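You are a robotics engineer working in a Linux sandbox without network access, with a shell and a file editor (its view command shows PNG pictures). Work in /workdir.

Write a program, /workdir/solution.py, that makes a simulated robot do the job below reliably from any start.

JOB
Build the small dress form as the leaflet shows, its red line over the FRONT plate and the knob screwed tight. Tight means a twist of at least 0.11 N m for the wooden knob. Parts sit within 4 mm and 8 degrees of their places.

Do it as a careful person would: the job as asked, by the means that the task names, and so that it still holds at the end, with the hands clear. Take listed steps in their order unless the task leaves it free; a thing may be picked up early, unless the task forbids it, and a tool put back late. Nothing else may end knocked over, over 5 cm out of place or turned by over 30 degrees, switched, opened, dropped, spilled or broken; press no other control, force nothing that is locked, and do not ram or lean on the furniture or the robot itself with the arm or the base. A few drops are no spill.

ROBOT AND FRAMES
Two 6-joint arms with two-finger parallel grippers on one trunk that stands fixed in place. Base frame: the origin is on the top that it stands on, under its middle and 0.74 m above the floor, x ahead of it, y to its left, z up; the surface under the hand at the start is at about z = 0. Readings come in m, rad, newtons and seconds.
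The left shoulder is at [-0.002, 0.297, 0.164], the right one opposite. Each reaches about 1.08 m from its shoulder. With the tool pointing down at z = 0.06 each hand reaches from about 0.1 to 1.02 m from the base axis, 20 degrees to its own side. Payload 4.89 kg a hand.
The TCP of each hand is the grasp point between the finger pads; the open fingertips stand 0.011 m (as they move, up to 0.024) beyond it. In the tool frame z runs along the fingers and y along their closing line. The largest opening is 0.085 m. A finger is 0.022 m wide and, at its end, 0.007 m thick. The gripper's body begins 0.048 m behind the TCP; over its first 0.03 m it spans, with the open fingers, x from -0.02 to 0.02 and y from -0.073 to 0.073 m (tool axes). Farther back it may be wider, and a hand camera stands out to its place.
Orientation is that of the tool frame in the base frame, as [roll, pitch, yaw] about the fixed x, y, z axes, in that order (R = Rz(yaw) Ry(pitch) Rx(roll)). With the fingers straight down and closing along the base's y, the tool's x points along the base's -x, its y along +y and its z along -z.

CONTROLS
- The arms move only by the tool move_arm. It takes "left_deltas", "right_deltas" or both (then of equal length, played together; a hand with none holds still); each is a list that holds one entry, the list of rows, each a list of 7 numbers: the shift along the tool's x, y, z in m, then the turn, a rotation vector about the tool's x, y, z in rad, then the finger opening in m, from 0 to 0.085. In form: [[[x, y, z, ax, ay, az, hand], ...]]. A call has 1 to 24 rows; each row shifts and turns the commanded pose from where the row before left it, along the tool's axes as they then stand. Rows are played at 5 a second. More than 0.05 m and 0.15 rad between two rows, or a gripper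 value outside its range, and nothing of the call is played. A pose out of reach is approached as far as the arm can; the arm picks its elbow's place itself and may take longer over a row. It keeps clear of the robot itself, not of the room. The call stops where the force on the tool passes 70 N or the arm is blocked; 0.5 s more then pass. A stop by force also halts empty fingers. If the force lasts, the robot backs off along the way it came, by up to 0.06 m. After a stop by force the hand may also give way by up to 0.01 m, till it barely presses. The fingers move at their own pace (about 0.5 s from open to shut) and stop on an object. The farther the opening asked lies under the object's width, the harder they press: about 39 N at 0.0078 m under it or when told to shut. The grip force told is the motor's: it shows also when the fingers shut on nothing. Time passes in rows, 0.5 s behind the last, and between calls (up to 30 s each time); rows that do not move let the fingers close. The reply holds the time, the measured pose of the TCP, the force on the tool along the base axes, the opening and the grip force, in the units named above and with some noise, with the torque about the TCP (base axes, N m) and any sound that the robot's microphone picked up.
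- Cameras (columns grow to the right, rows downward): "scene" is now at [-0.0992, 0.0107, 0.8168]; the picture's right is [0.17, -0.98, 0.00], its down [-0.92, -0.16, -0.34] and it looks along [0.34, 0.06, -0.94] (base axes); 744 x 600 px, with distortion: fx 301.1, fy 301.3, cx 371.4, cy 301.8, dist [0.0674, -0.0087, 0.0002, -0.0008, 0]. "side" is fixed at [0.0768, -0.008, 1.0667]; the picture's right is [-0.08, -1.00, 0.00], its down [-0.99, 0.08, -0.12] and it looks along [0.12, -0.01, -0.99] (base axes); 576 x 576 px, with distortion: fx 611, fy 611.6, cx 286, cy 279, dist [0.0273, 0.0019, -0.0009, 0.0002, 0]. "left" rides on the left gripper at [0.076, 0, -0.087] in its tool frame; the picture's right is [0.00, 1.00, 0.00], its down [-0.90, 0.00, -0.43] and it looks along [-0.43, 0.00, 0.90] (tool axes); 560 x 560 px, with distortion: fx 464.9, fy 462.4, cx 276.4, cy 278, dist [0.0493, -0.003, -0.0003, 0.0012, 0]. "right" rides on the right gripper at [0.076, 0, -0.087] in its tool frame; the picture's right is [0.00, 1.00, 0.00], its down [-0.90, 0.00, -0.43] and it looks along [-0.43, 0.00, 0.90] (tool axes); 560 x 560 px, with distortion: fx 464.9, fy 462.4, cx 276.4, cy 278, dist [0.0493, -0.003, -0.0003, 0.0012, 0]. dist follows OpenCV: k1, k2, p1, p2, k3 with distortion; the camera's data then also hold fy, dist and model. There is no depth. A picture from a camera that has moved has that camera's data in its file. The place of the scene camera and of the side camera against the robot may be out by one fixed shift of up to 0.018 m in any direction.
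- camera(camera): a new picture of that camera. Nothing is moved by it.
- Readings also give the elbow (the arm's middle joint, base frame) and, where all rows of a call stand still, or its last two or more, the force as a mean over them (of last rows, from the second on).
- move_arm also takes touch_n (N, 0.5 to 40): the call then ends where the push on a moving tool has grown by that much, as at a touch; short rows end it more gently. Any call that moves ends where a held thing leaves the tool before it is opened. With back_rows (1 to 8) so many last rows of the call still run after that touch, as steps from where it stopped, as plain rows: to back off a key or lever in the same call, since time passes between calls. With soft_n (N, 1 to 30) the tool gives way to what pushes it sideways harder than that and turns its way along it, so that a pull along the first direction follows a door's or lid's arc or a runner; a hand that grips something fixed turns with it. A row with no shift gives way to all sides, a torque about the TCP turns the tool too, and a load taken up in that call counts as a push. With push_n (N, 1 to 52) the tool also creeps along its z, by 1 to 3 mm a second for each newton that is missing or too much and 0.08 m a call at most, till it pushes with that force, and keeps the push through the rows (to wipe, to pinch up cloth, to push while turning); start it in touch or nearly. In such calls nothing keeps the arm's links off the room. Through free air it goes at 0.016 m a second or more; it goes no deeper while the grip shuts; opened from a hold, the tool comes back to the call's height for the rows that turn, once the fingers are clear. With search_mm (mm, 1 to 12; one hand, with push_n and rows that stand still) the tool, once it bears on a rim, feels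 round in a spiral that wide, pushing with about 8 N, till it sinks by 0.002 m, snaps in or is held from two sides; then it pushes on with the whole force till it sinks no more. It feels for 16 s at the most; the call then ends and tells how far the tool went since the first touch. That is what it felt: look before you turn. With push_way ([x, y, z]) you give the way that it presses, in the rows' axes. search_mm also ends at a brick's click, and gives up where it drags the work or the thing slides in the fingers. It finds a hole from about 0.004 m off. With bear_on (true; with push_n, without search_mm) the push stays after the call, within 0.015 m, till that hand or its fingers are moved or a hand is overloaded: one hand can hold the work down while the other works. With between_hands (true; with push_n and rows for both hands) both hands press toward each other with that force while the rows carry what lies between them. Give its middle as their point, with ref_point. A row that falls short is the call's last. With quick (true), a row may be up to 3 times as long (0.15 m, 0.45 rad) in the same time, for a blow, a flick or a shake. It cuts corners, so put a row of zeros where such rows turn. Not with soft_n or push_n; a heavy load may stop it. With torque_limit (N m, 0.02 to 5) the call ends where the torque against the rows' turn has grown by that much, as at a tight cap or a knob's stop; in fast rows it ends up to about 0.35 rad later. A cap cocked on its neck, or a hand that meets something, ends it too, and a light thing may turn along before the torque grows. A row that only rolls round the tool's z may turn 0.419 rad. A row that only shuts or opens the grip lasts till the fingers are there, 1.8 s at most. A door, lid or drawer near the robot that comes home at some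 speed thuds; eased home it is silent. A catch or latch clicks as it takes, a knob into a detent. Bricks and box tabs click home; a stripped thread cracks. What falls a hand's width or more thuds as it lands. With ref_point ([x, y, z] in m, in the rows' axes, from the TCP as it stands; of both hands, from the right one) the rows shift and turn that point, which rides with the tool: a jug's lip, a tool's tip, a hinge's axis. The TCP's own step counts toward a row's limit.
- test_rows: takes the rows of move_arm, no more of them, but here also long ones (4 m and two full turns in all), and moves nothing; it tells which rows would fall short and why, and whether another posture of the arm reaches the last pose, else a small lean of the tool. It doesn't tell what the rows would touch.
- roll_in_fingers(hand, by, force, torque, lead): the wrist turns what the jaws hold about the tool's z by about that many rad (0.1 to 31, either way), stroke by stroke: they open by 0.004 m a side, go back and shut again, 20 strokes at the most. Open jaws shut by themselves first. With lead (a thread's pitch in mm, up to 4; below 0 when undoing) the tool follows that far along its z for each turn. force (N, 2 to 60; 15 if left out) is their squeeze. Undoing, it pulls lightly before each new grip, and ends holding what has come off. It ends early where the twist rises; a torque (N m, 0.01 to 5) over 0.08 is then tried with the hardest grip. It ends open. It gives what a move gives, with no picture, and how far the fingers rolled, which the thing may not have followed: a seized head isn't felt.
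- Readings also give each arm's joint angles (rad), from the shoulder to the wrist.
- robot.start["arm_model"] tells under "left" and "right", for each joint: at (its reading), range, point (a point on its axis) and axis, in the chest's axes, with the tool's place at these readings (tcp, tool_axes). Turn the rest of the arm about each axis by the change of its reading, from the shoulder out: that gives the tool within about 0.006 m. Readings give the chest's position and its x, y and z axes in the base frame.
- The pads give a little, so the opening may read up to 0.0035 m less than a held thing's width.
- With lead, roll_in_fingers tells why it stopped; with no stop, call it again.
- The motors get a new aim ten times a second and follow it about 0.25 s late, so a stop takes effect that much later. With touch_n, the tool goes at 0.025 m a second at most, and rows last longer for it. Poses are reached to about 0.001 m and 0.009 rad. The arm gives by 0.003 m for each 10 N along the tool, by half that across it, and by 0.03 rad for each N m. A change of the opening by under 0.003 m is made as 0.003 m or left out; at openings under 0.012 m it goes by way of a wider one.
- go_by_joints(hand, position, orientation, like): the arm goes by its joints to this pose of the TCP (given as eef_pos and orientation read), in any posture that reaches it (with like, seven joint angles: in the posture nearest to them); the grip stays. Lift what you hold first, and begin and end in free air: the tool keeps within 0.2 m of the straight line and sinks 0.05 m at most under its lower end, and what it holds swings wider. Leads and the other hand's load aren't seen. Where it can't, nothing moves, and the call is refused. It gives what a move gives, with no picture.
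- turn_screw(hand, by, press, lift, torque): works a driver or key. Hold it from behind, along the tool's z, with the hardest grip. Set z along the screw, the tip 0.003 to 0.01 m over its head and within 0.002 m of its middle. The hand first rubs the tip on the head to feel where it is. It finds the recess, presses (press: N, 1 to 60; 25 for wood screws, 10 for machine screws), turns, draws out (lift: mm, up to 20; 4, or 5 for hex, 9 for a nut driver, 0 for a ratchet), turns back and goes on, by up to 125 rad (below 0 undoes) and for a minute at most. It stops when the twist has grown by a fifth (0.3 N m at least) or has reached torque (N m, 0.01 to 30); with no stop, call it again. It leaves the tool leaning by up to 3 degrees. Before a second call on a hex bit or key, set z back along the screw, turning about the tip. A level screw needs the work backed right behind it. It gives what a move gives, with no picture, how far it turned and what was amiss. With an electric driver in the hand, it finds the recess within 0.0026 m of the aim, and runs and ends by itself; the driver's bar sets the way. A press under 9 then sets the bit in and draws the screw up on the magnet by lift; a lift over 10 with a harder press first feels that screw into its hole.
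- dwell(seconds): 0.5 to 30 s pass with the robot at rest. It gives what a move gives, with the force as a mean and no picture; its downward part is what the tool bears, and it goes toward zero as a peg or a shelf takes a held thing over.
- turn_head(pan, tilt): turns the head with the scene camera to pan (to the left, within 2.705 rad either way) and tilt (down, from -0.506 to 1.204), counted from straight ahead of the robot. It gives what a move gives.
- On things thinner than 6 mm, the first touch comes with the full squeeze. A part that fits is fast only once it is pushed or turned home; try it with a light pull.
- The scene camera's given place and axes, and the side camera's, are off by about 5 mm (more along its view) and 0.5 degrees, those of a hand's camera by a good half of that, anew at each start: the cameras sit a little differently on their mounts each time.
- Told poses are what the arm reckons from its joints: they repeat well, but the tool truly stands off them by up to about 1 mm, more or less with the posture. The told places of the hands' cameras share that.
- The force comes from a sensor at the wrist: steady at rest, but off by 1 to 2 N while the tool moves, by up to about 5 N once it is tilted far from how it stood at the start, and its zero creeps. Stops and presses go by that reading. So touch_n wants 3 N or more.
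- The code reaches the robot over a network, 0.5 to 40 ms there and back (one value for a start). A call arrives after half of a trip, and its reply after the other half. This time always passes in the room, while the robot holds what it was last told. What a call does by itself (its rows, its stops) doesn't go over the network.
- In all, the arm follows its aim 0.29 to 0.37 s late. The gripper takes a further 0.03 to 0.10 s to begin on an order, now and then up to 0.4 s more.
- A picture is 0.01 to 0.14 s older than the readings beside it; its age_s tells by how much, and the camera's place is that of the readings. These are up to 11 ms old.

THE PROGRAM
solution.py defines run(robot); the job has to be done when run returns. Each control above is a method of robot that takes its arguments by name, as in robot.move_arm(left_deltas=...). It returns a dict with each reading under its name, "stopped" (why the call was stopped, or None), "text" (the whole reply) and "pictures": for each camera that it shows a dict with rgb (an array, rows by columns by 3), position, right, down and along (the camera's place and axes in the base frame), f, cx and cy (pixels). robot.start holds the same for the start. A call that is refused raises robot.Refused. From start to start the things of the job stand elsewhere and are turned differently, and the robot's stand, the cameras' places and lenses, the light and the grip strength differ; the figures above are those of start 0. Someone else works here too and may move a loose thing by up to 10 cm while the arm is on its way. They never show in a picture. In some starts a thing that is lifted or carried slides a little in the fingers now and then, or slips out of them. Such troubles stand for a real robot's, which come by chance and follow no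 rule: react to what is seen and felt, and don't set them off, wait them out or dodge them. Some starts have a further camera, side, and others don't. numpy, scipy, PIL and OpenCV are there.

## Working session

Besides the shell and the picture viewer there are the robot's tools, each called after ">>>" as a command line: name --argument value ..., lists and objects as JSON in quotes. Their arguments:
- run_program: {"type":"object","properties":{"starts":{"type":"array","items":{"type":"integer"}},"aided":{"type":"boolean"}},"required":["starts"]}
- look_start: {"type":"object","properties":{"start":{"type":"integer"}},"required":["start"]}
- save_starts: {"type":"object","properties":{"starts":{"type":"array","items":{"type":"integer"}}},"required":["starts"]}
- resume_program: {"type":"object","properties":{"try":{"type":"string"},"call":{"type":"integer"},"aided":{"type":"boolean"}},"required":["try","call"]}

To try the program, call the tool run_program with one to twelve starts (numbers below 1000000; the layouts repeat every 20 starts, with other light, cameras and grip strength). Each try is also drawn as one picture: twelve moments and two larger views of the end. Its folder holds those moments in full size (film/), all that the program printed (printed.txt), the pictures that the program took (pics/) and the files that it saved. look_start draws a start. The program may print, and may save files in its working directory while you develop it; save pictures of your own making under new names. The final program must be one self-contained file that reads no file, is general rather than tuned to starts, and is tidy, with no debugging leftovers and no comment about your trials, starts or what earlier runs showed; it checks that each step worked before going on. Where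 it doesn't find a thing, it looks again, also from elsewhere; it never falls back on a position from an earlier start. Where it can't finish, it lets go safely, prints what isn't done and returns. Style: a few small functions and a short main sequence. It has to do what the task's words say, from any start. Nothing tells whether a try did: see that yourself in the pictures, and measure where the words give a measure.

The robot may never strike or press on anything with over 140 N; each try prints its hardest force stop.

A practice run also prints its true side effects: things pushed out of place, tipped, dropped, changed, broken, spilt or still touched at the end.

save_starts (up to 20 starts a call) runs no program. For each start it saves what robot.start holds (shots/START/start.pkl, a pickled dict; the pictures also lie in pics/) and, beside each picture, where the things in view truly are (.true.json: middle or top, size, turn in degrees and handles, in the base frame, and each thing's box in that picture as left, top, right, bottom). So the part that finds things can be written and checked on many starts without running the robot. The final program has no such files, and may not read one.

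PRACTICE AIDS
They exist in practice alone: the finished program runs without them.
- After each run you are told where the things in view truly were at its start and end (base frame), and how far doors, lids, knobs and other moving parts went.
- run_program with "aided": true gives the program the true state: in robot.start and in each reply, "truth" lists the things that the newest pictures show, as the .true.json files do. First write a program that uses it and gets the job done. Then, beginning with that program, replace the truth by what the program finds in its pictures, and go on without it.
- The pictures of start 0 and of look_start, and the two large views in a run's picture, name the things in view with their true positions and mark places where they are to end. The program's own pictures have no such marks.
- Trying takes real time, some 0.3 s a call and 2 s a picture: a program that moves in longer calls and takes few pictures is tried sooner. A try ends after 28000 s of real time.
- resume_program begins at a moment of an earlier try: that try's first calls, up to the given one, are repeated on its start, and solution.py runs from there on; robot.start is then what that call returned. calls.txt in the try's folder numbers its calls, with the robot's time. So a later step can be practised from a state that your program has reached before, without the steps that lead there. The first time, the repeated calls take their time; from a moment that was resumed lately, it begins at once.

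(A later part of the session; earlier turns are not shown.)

View /tmp/m287.jpg

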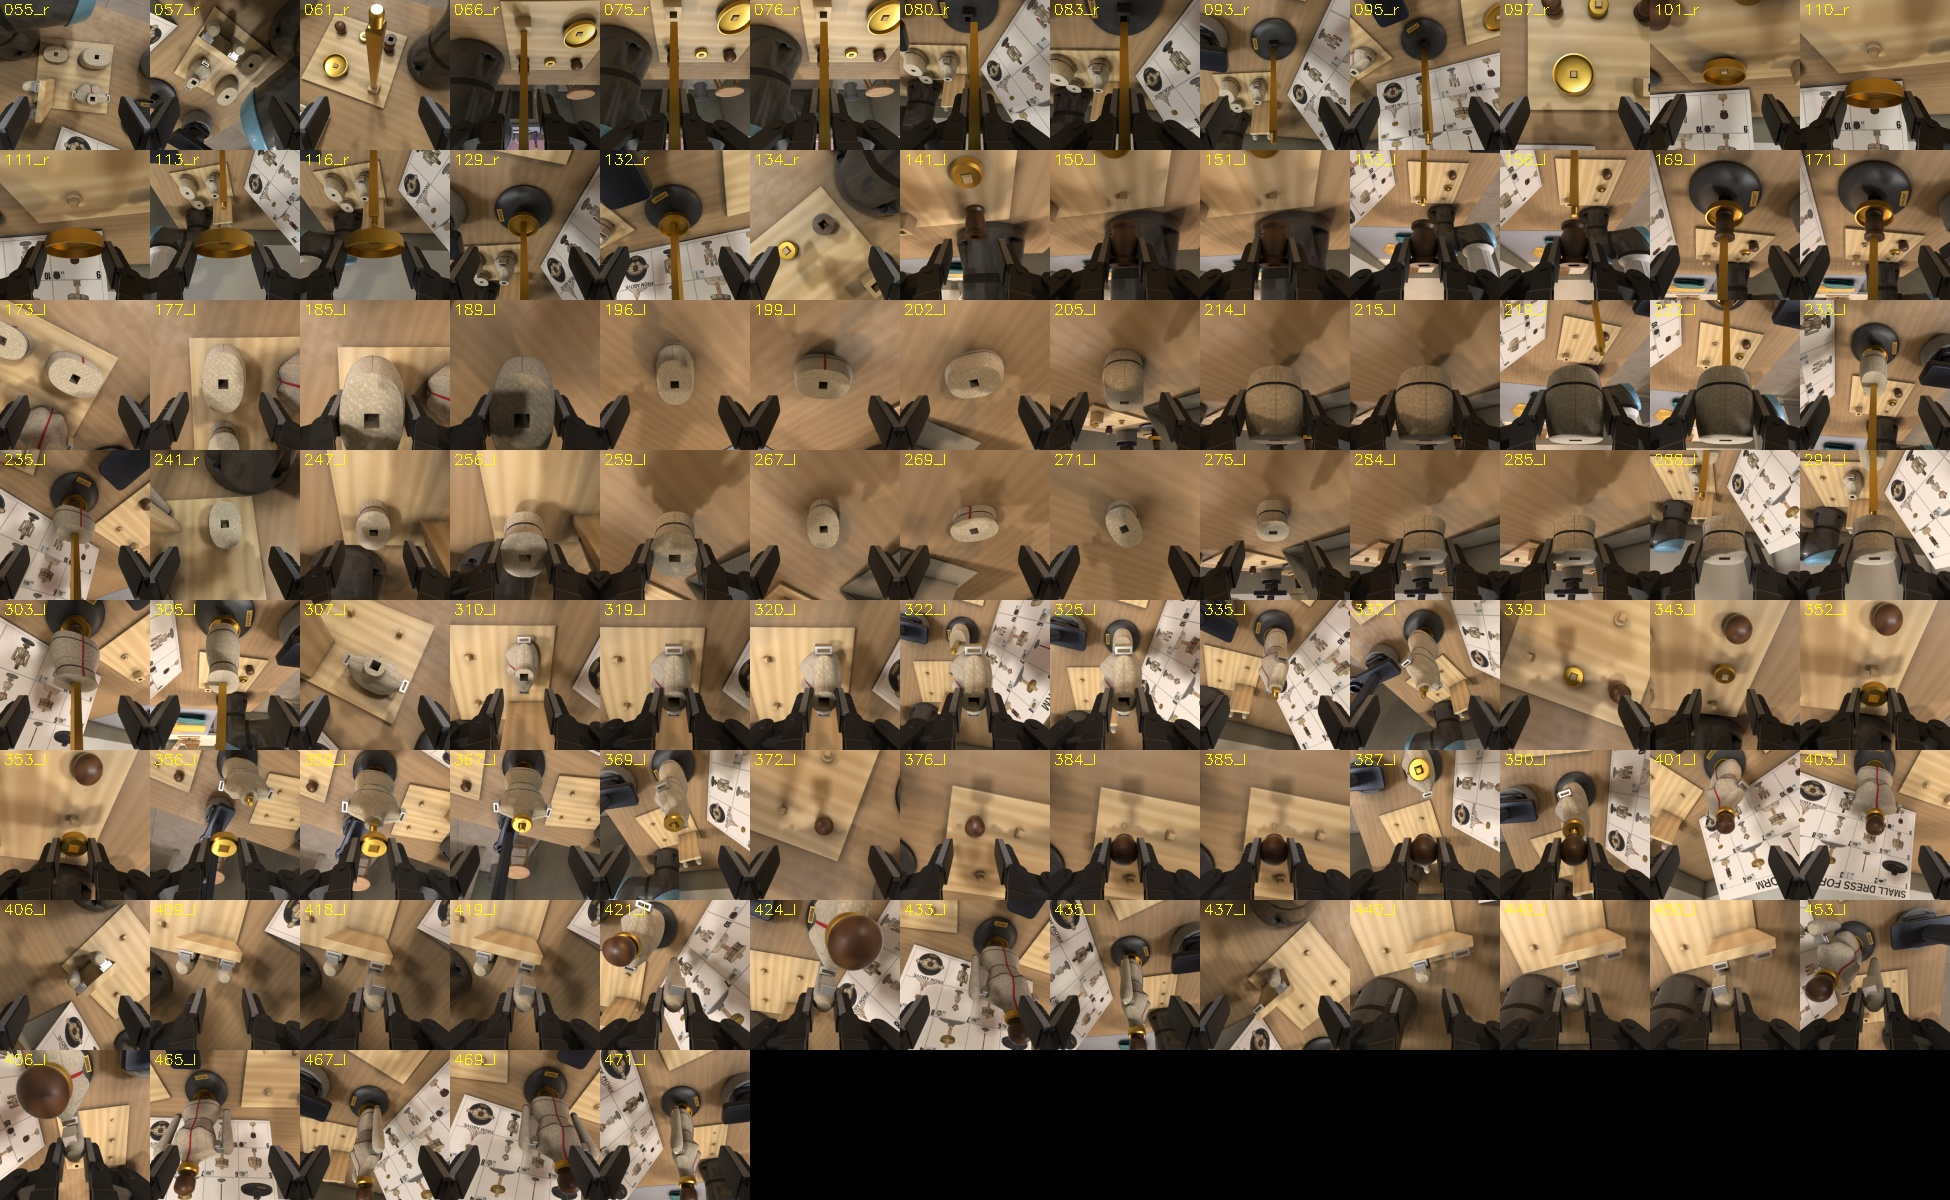

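View /tmp/m288.jpg

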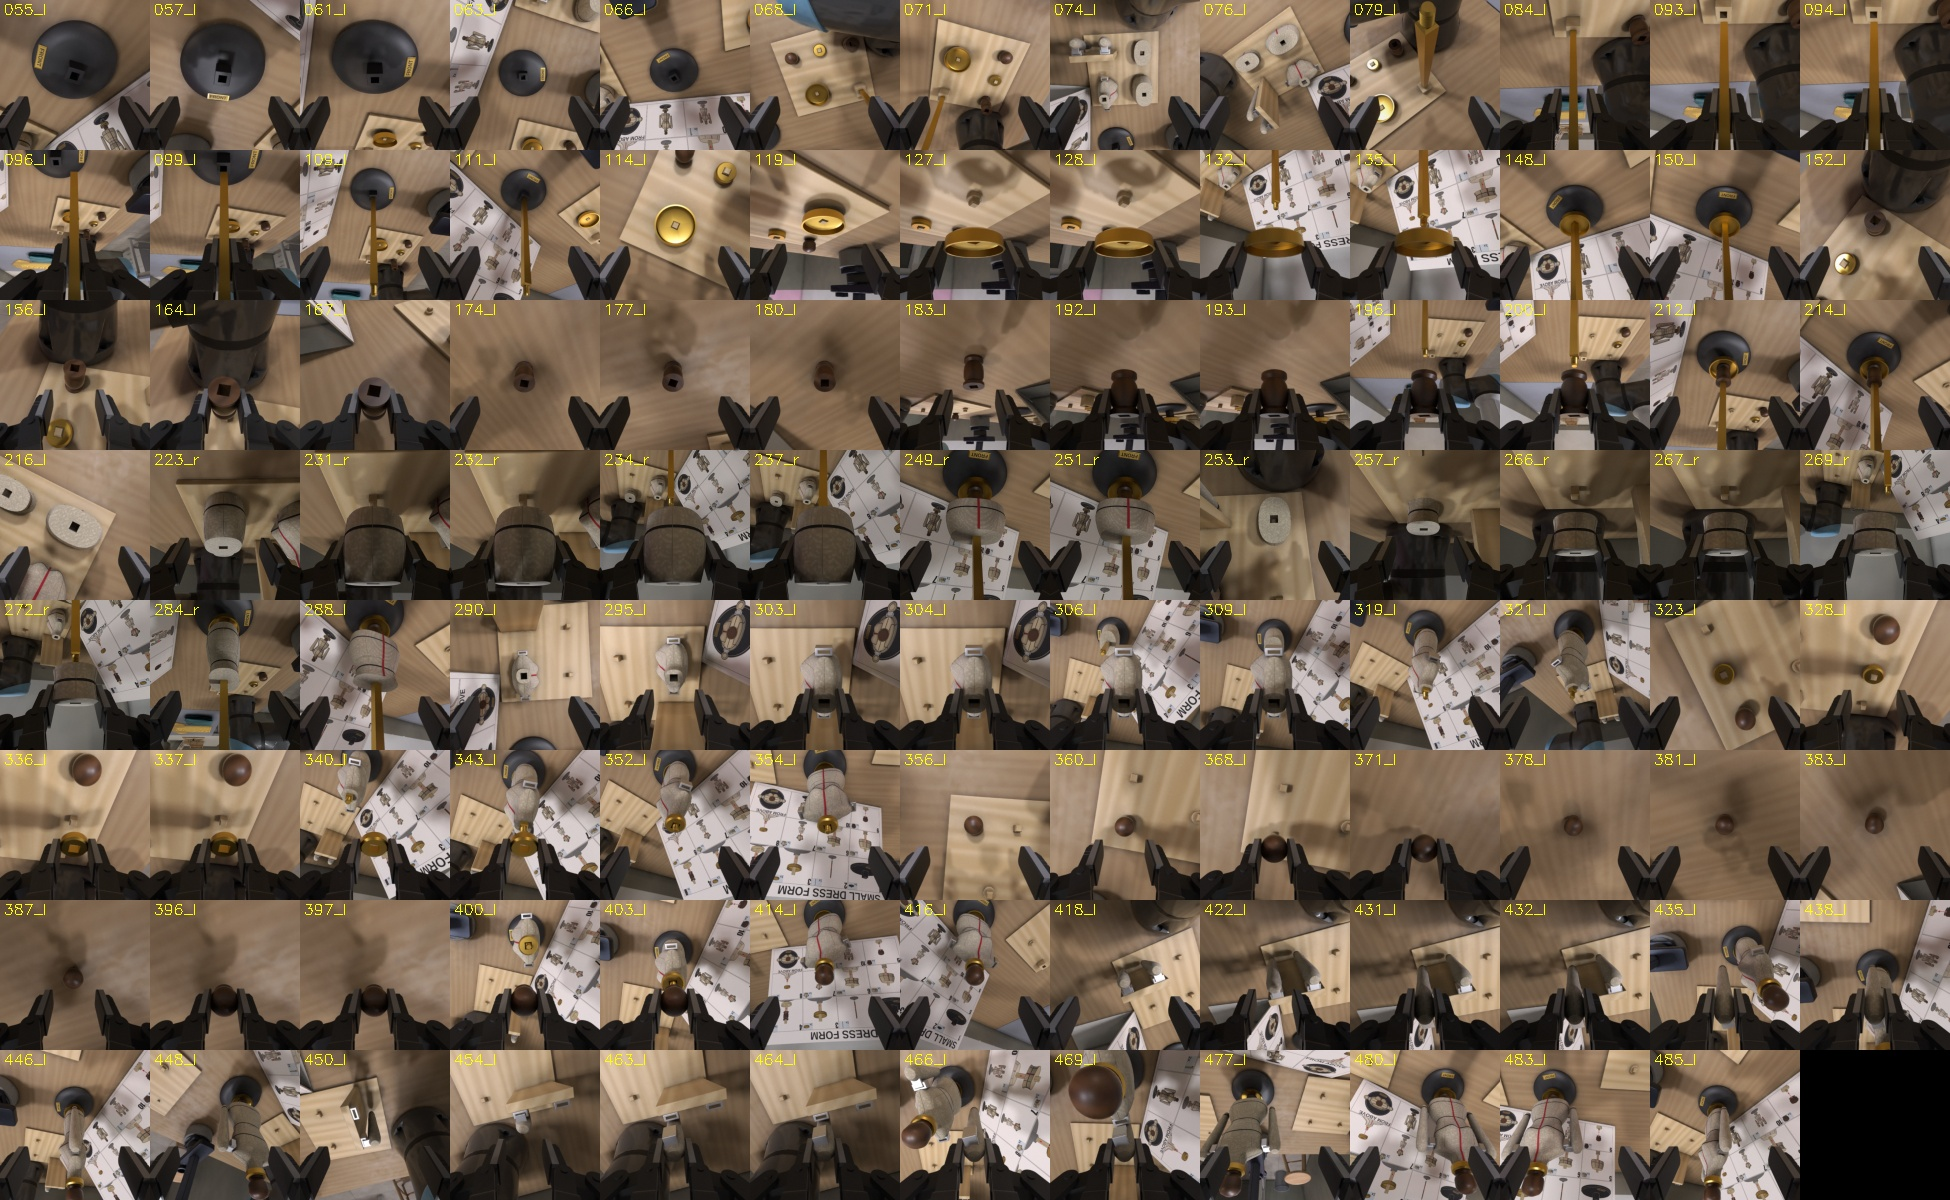

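View /tmp/m289.jpg

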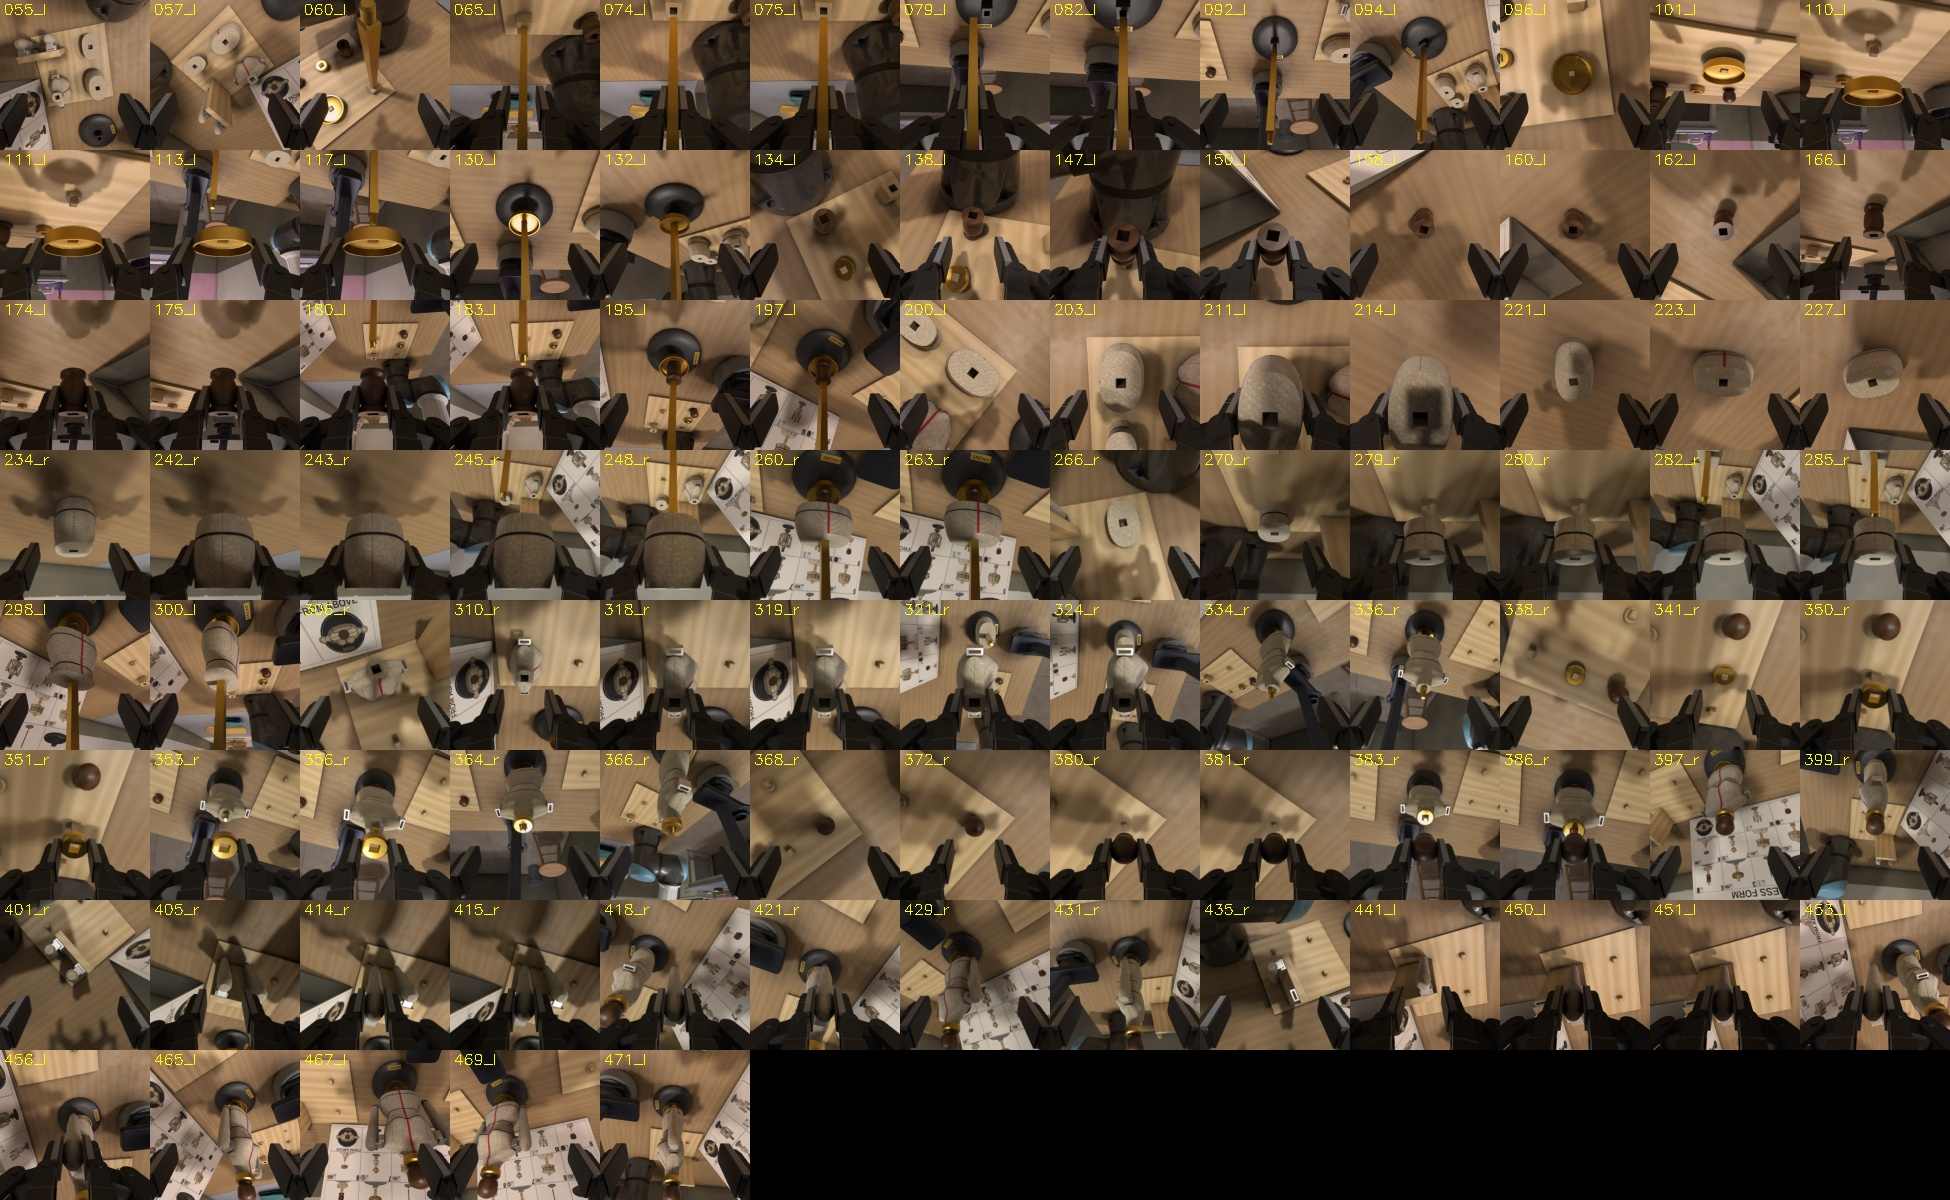

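View /tmp/m290.jpg

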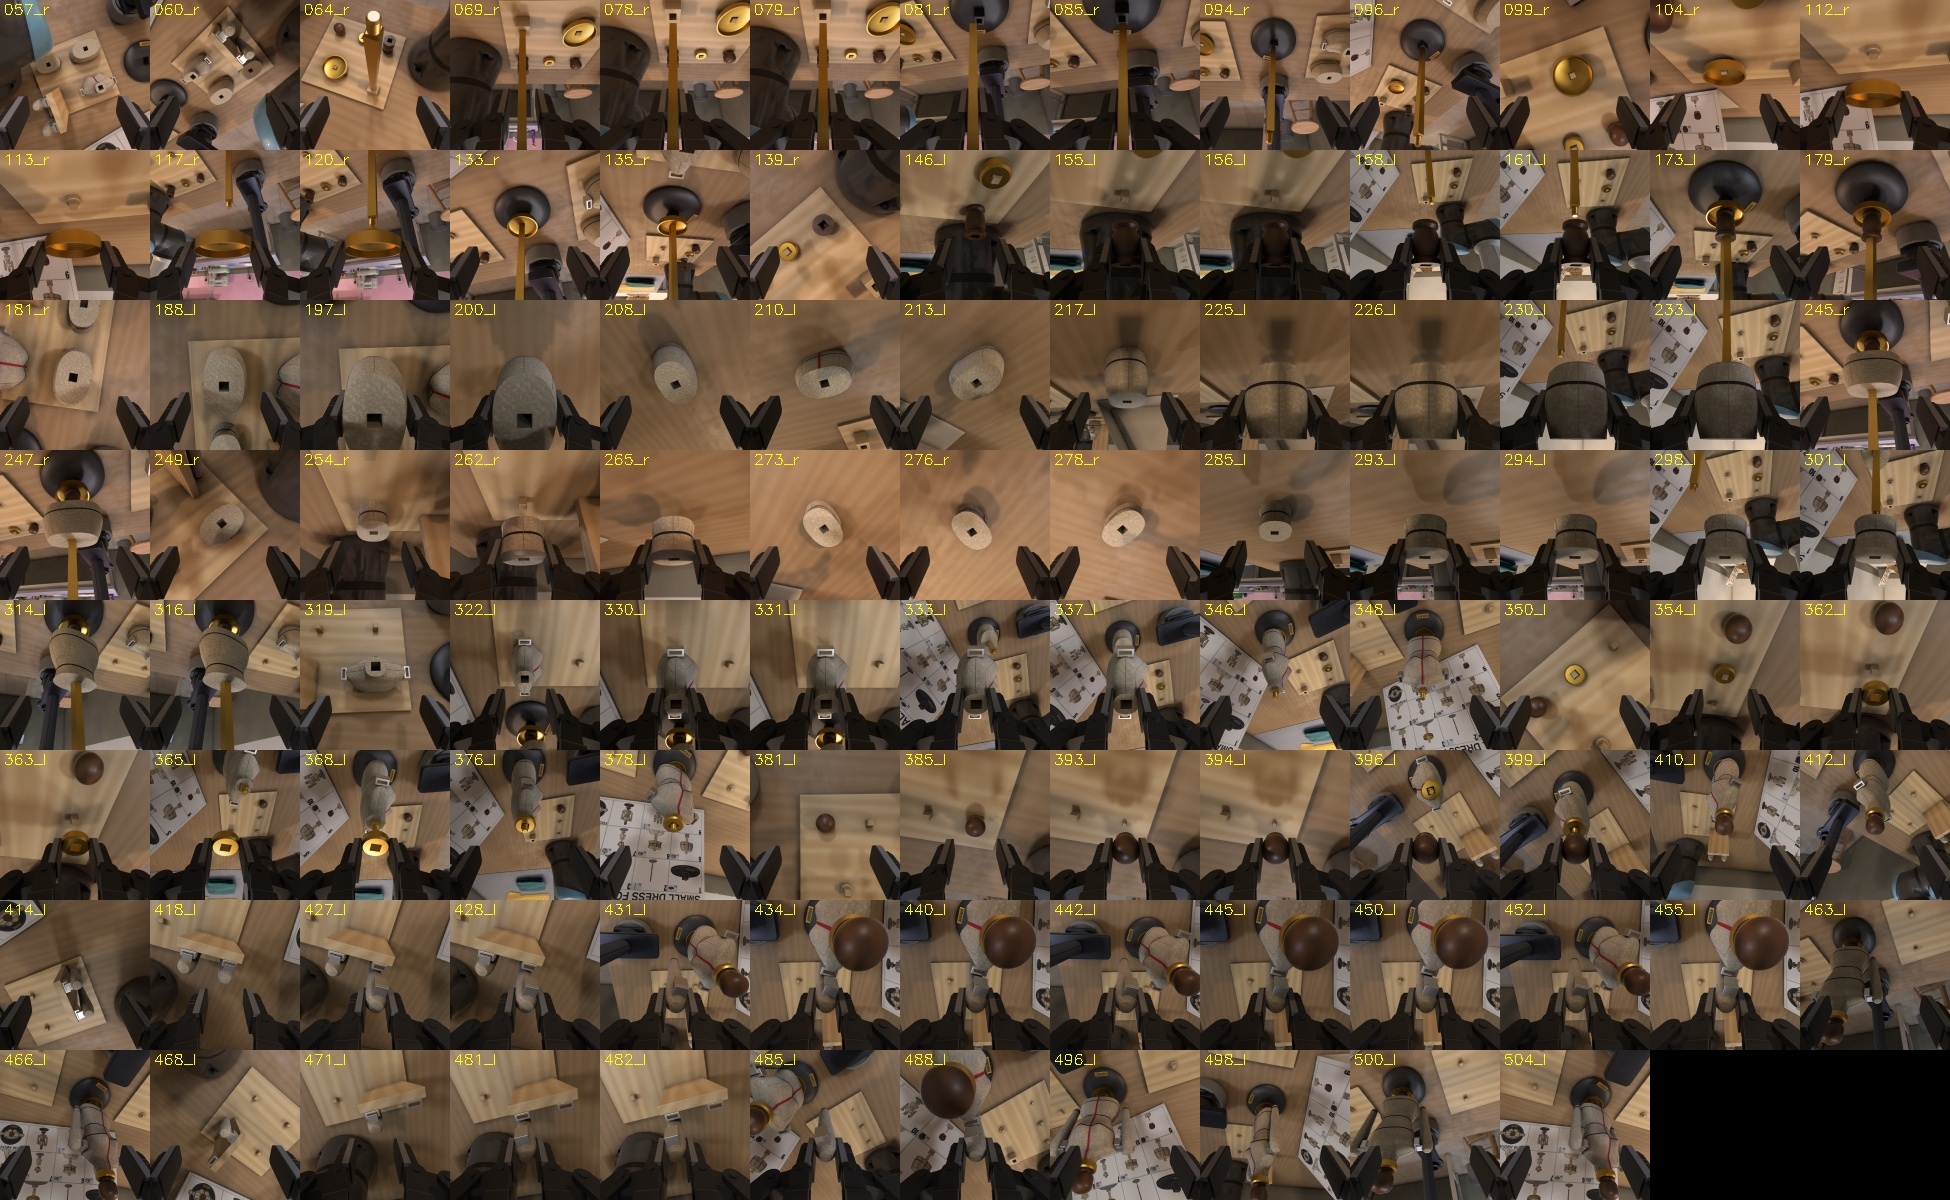

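View /tmp/m285.jpg

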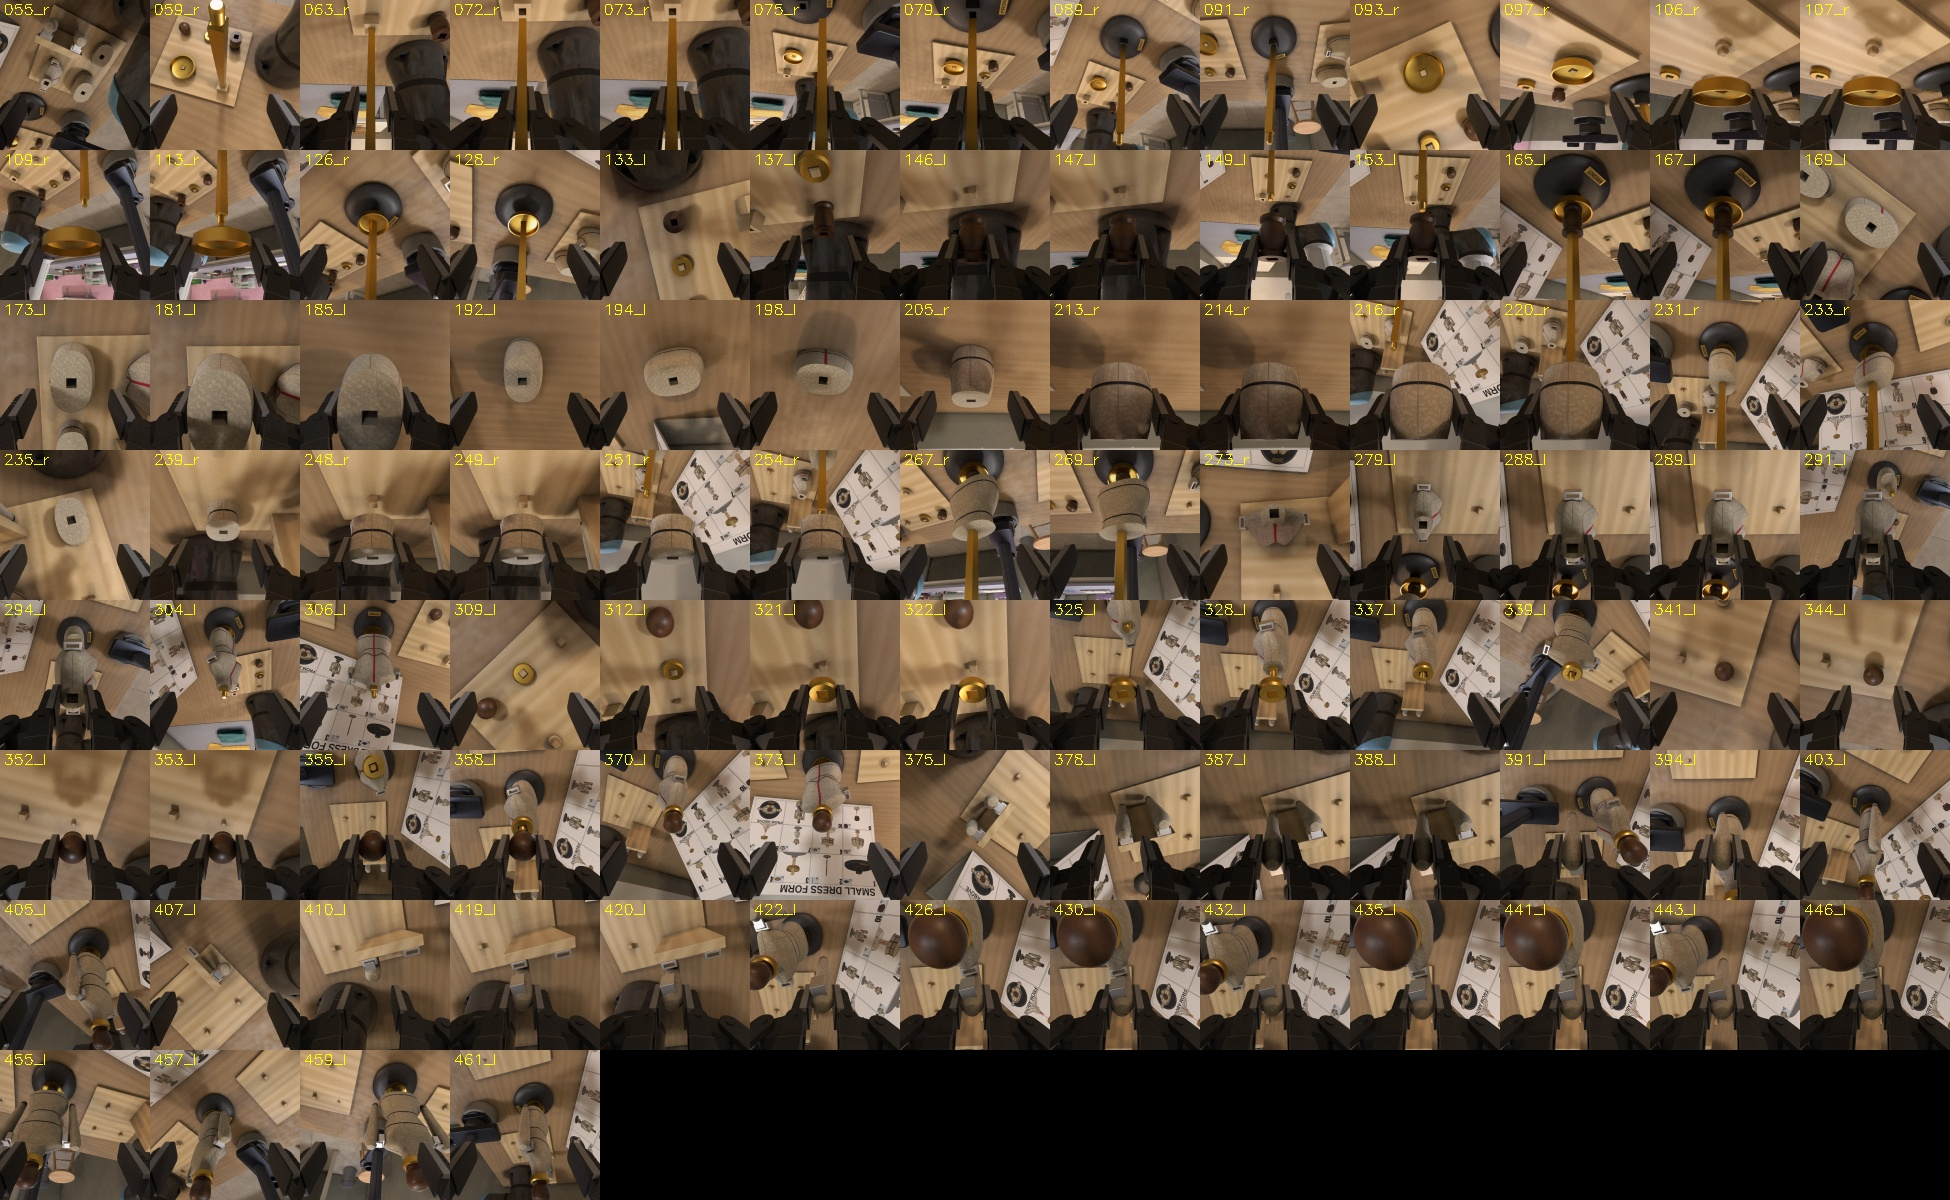

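View /tmp/m292.jpg

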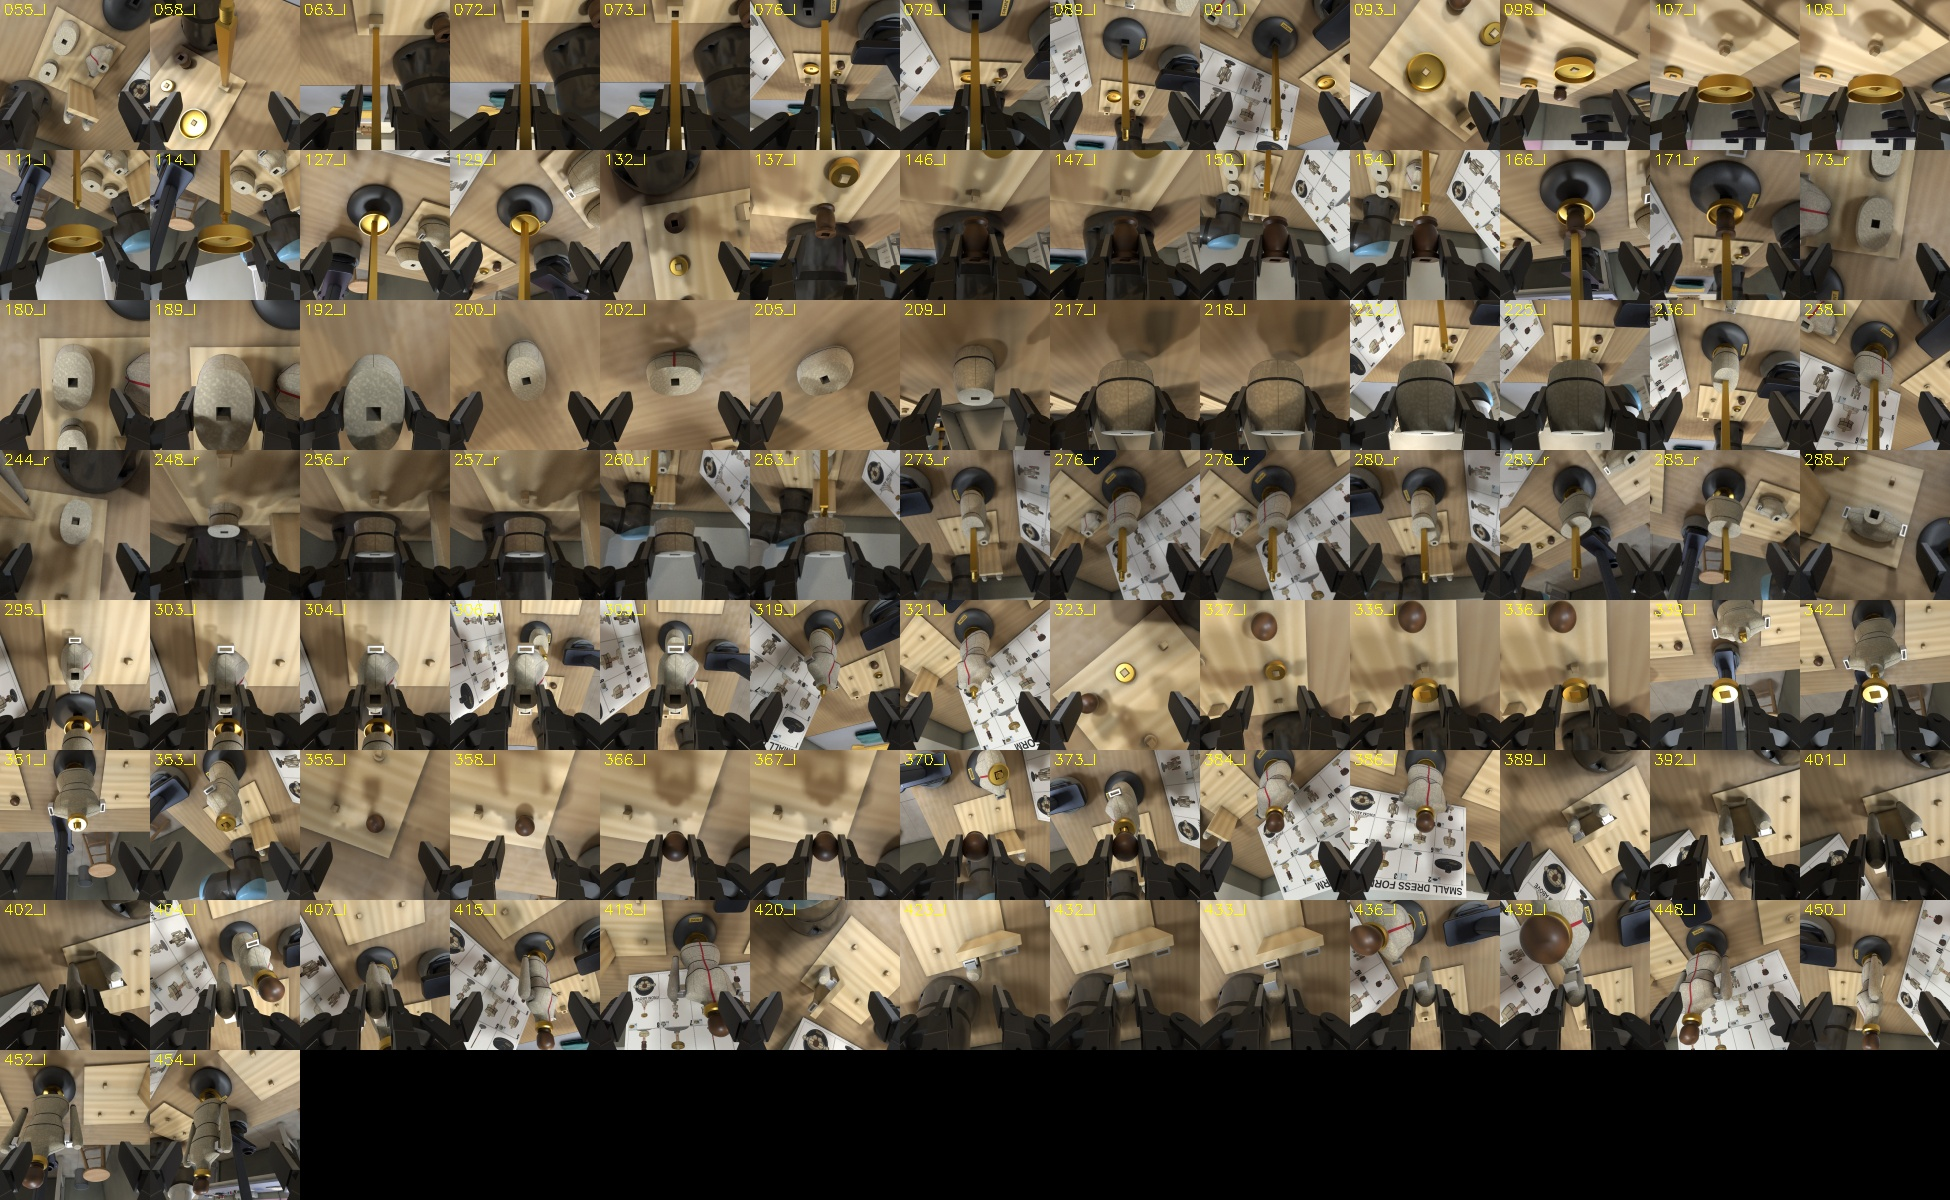

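View /tmp/m293.jpg

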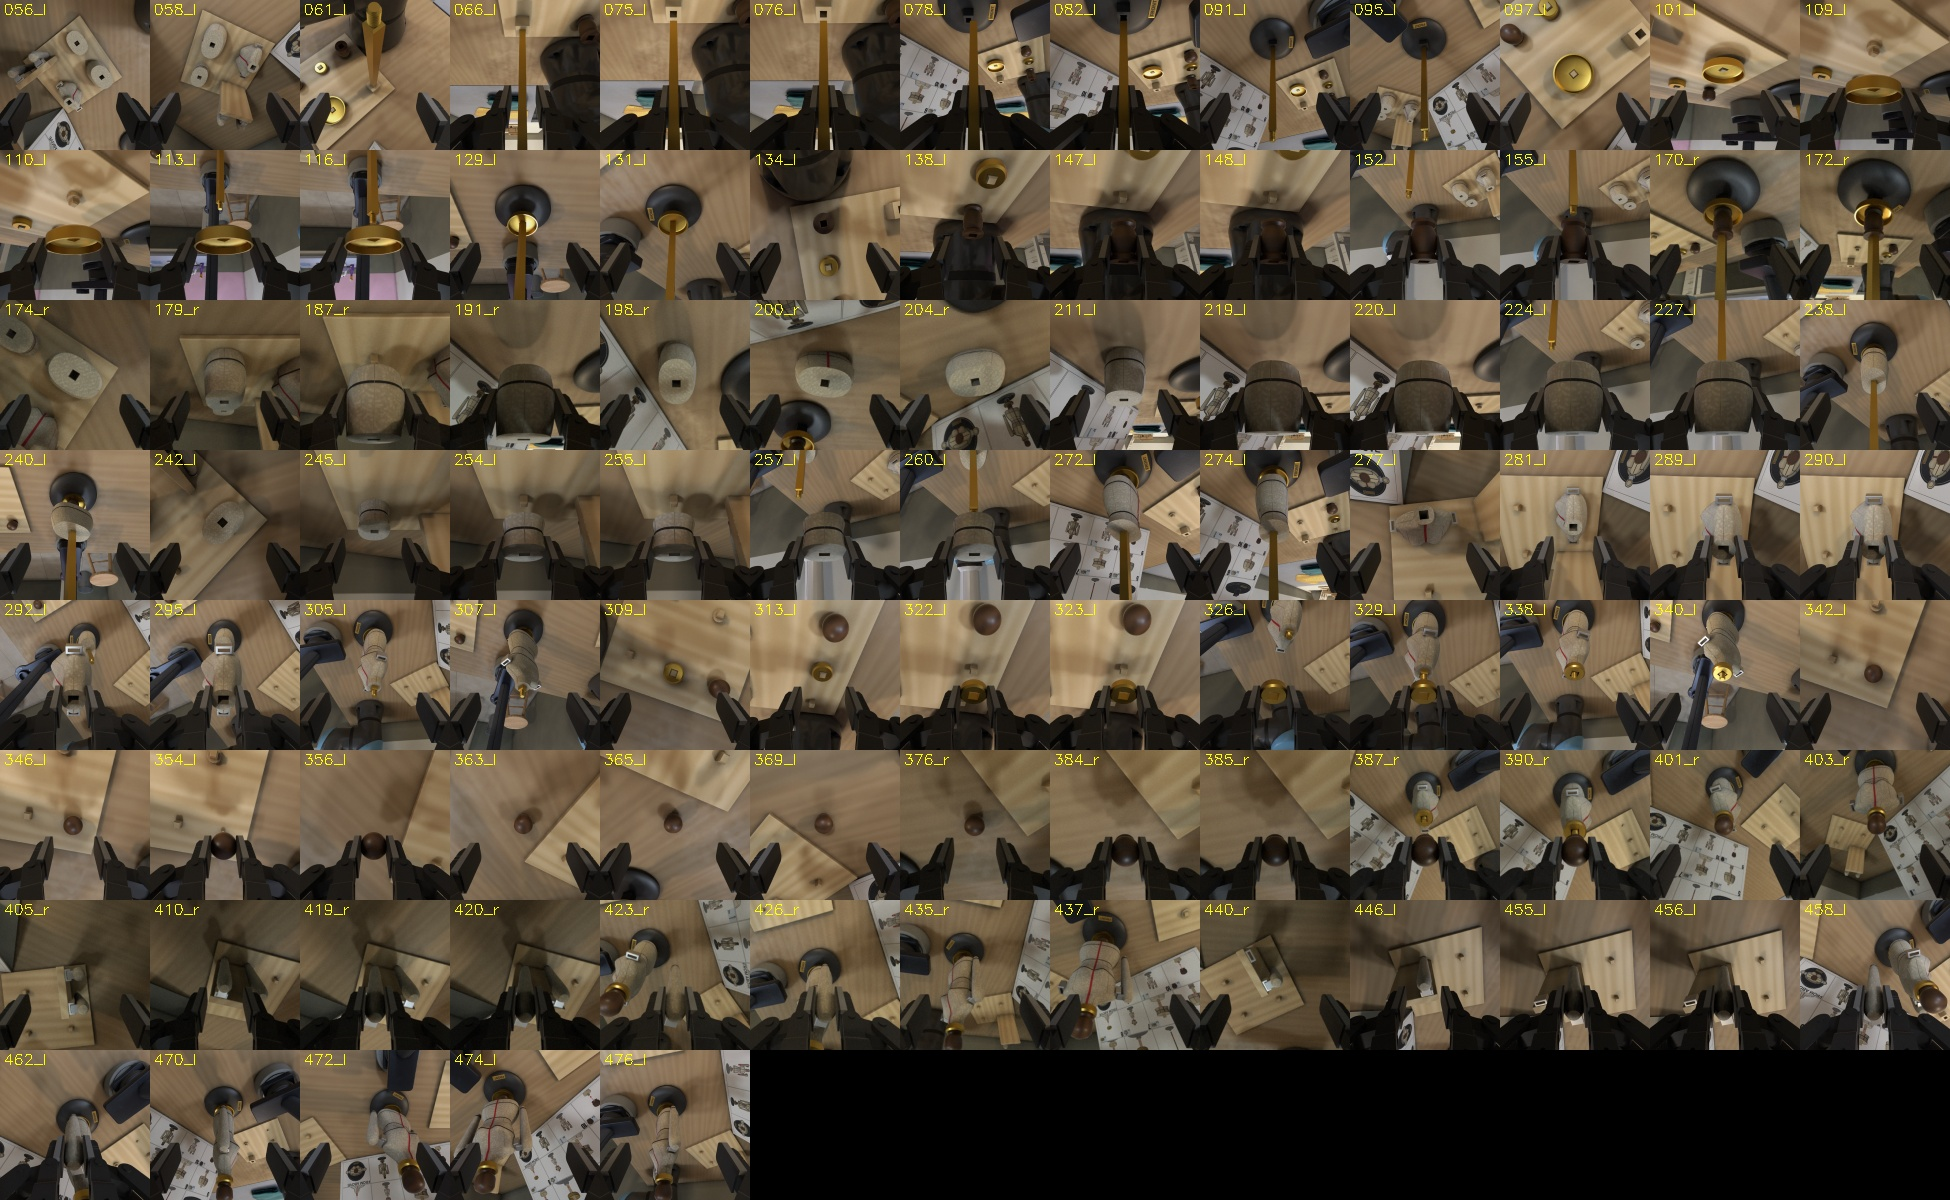

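View /tmp/m297.jpg

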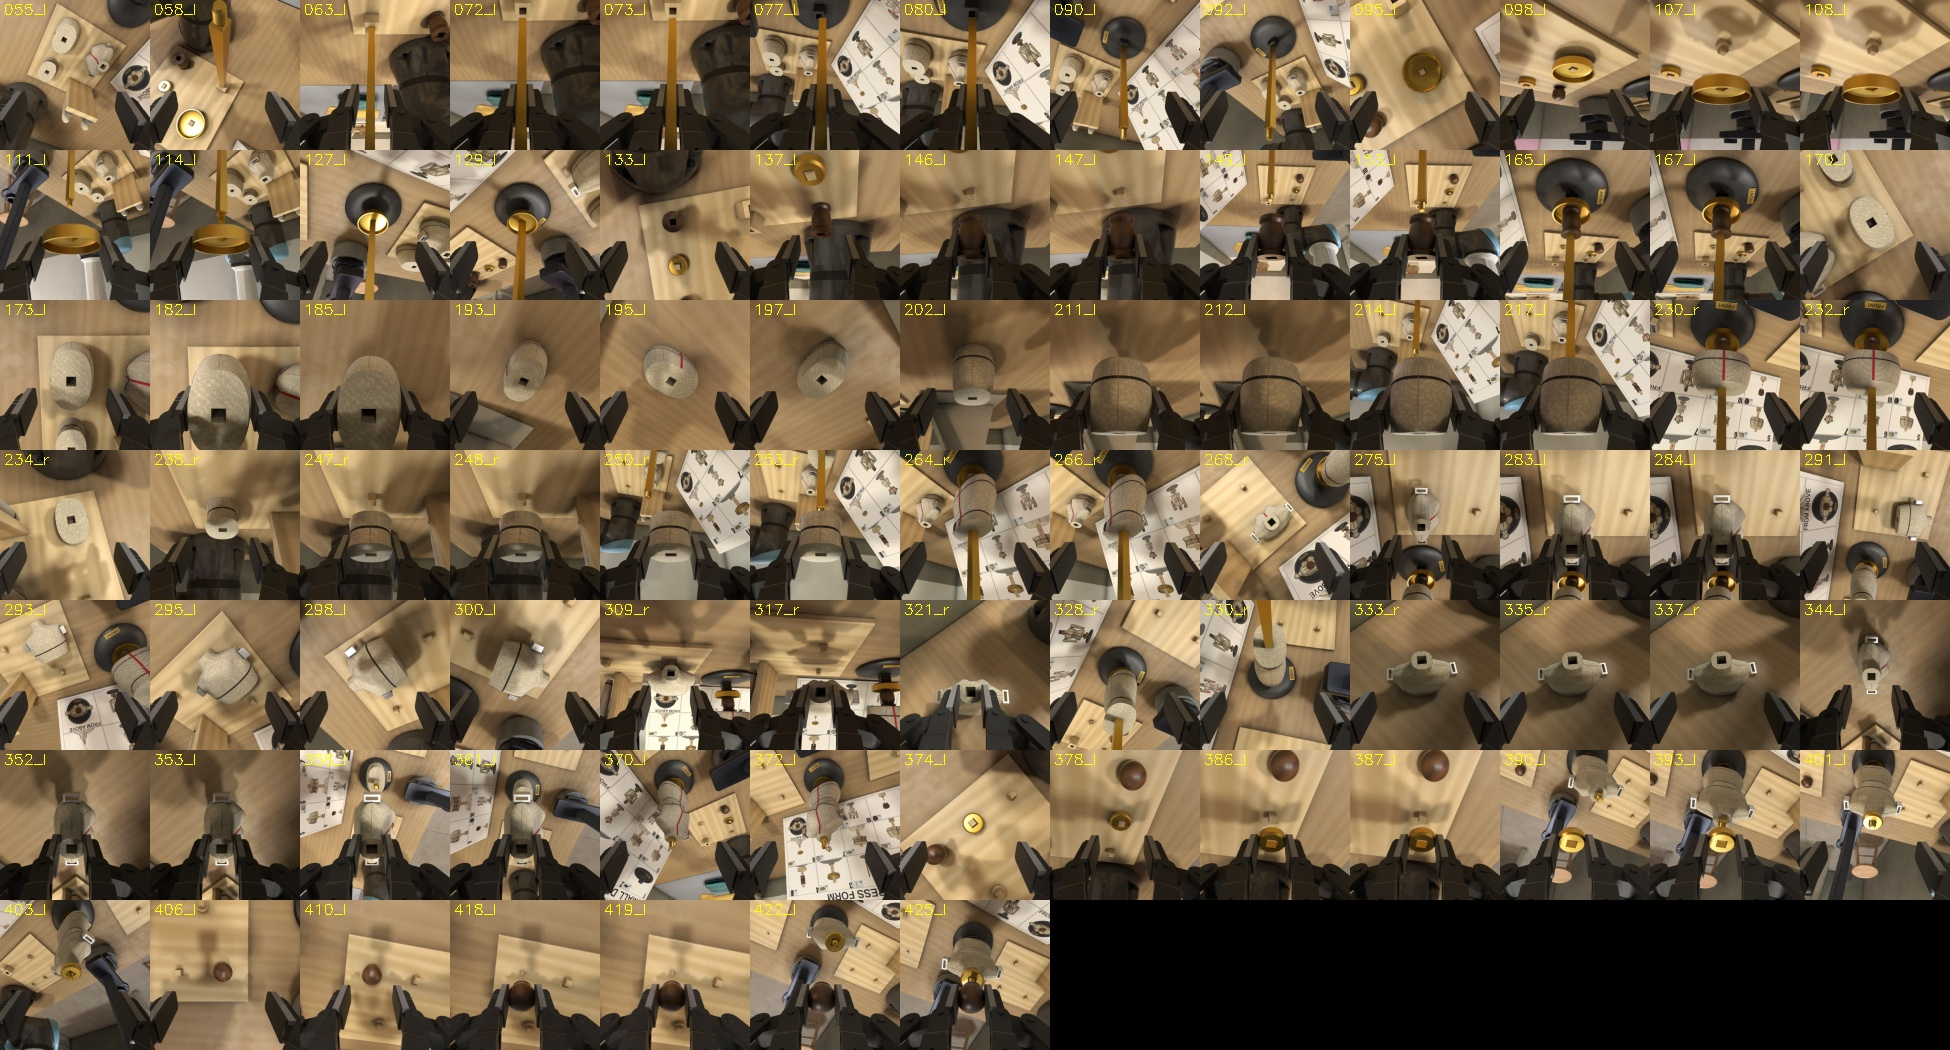

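```bash
cd /workdir; cp solution.py /tmp/sol_check.py; ls -l --time-style=full-iso solution.py runs/050_start285/calls.txt; grep -nE "open\(|np\.load|pickle|imwrite|truth|os\.|print\(" solution.py; sed -n '/^def run/,$p' solution.py
```

```text
-rw-r--r-- 1 agent agent  8295 1970-01-01 00:00:00.000000000 +0000 runs/050_start285/calls.txt
-rw-r--r-- 1 agent agent 81468 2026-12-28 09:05:41.689100286 +0000 solution.py
408:    def is_open(a, b):
414:        if is_open(branch[-1], node):
419:    if is_open(start, end):
429:                if j > i + 1 and is_open(way[i], way[j]):
1629:            print(f"The hand is not parked yet: {mishap}.")
1640:        print(f"Stopped: {trouble}. Not done: {', '.join(name for name in STEPS if name not in rig.done)}.")
def run(robot):
    rig = Rig(robot)
    try:
        clear_the_view(rig)
        survey(rig)
        for name in (*STEPS, "first arm"):      # the first arm is checked again once the second hangs
            build_in(rig, name)
    except Exception as trouble:
        print(f"Stopped: {trouble}. Not done: {', '.join(name for name in STEPS if name not in rig.done)}.")
    finish(rig)
```

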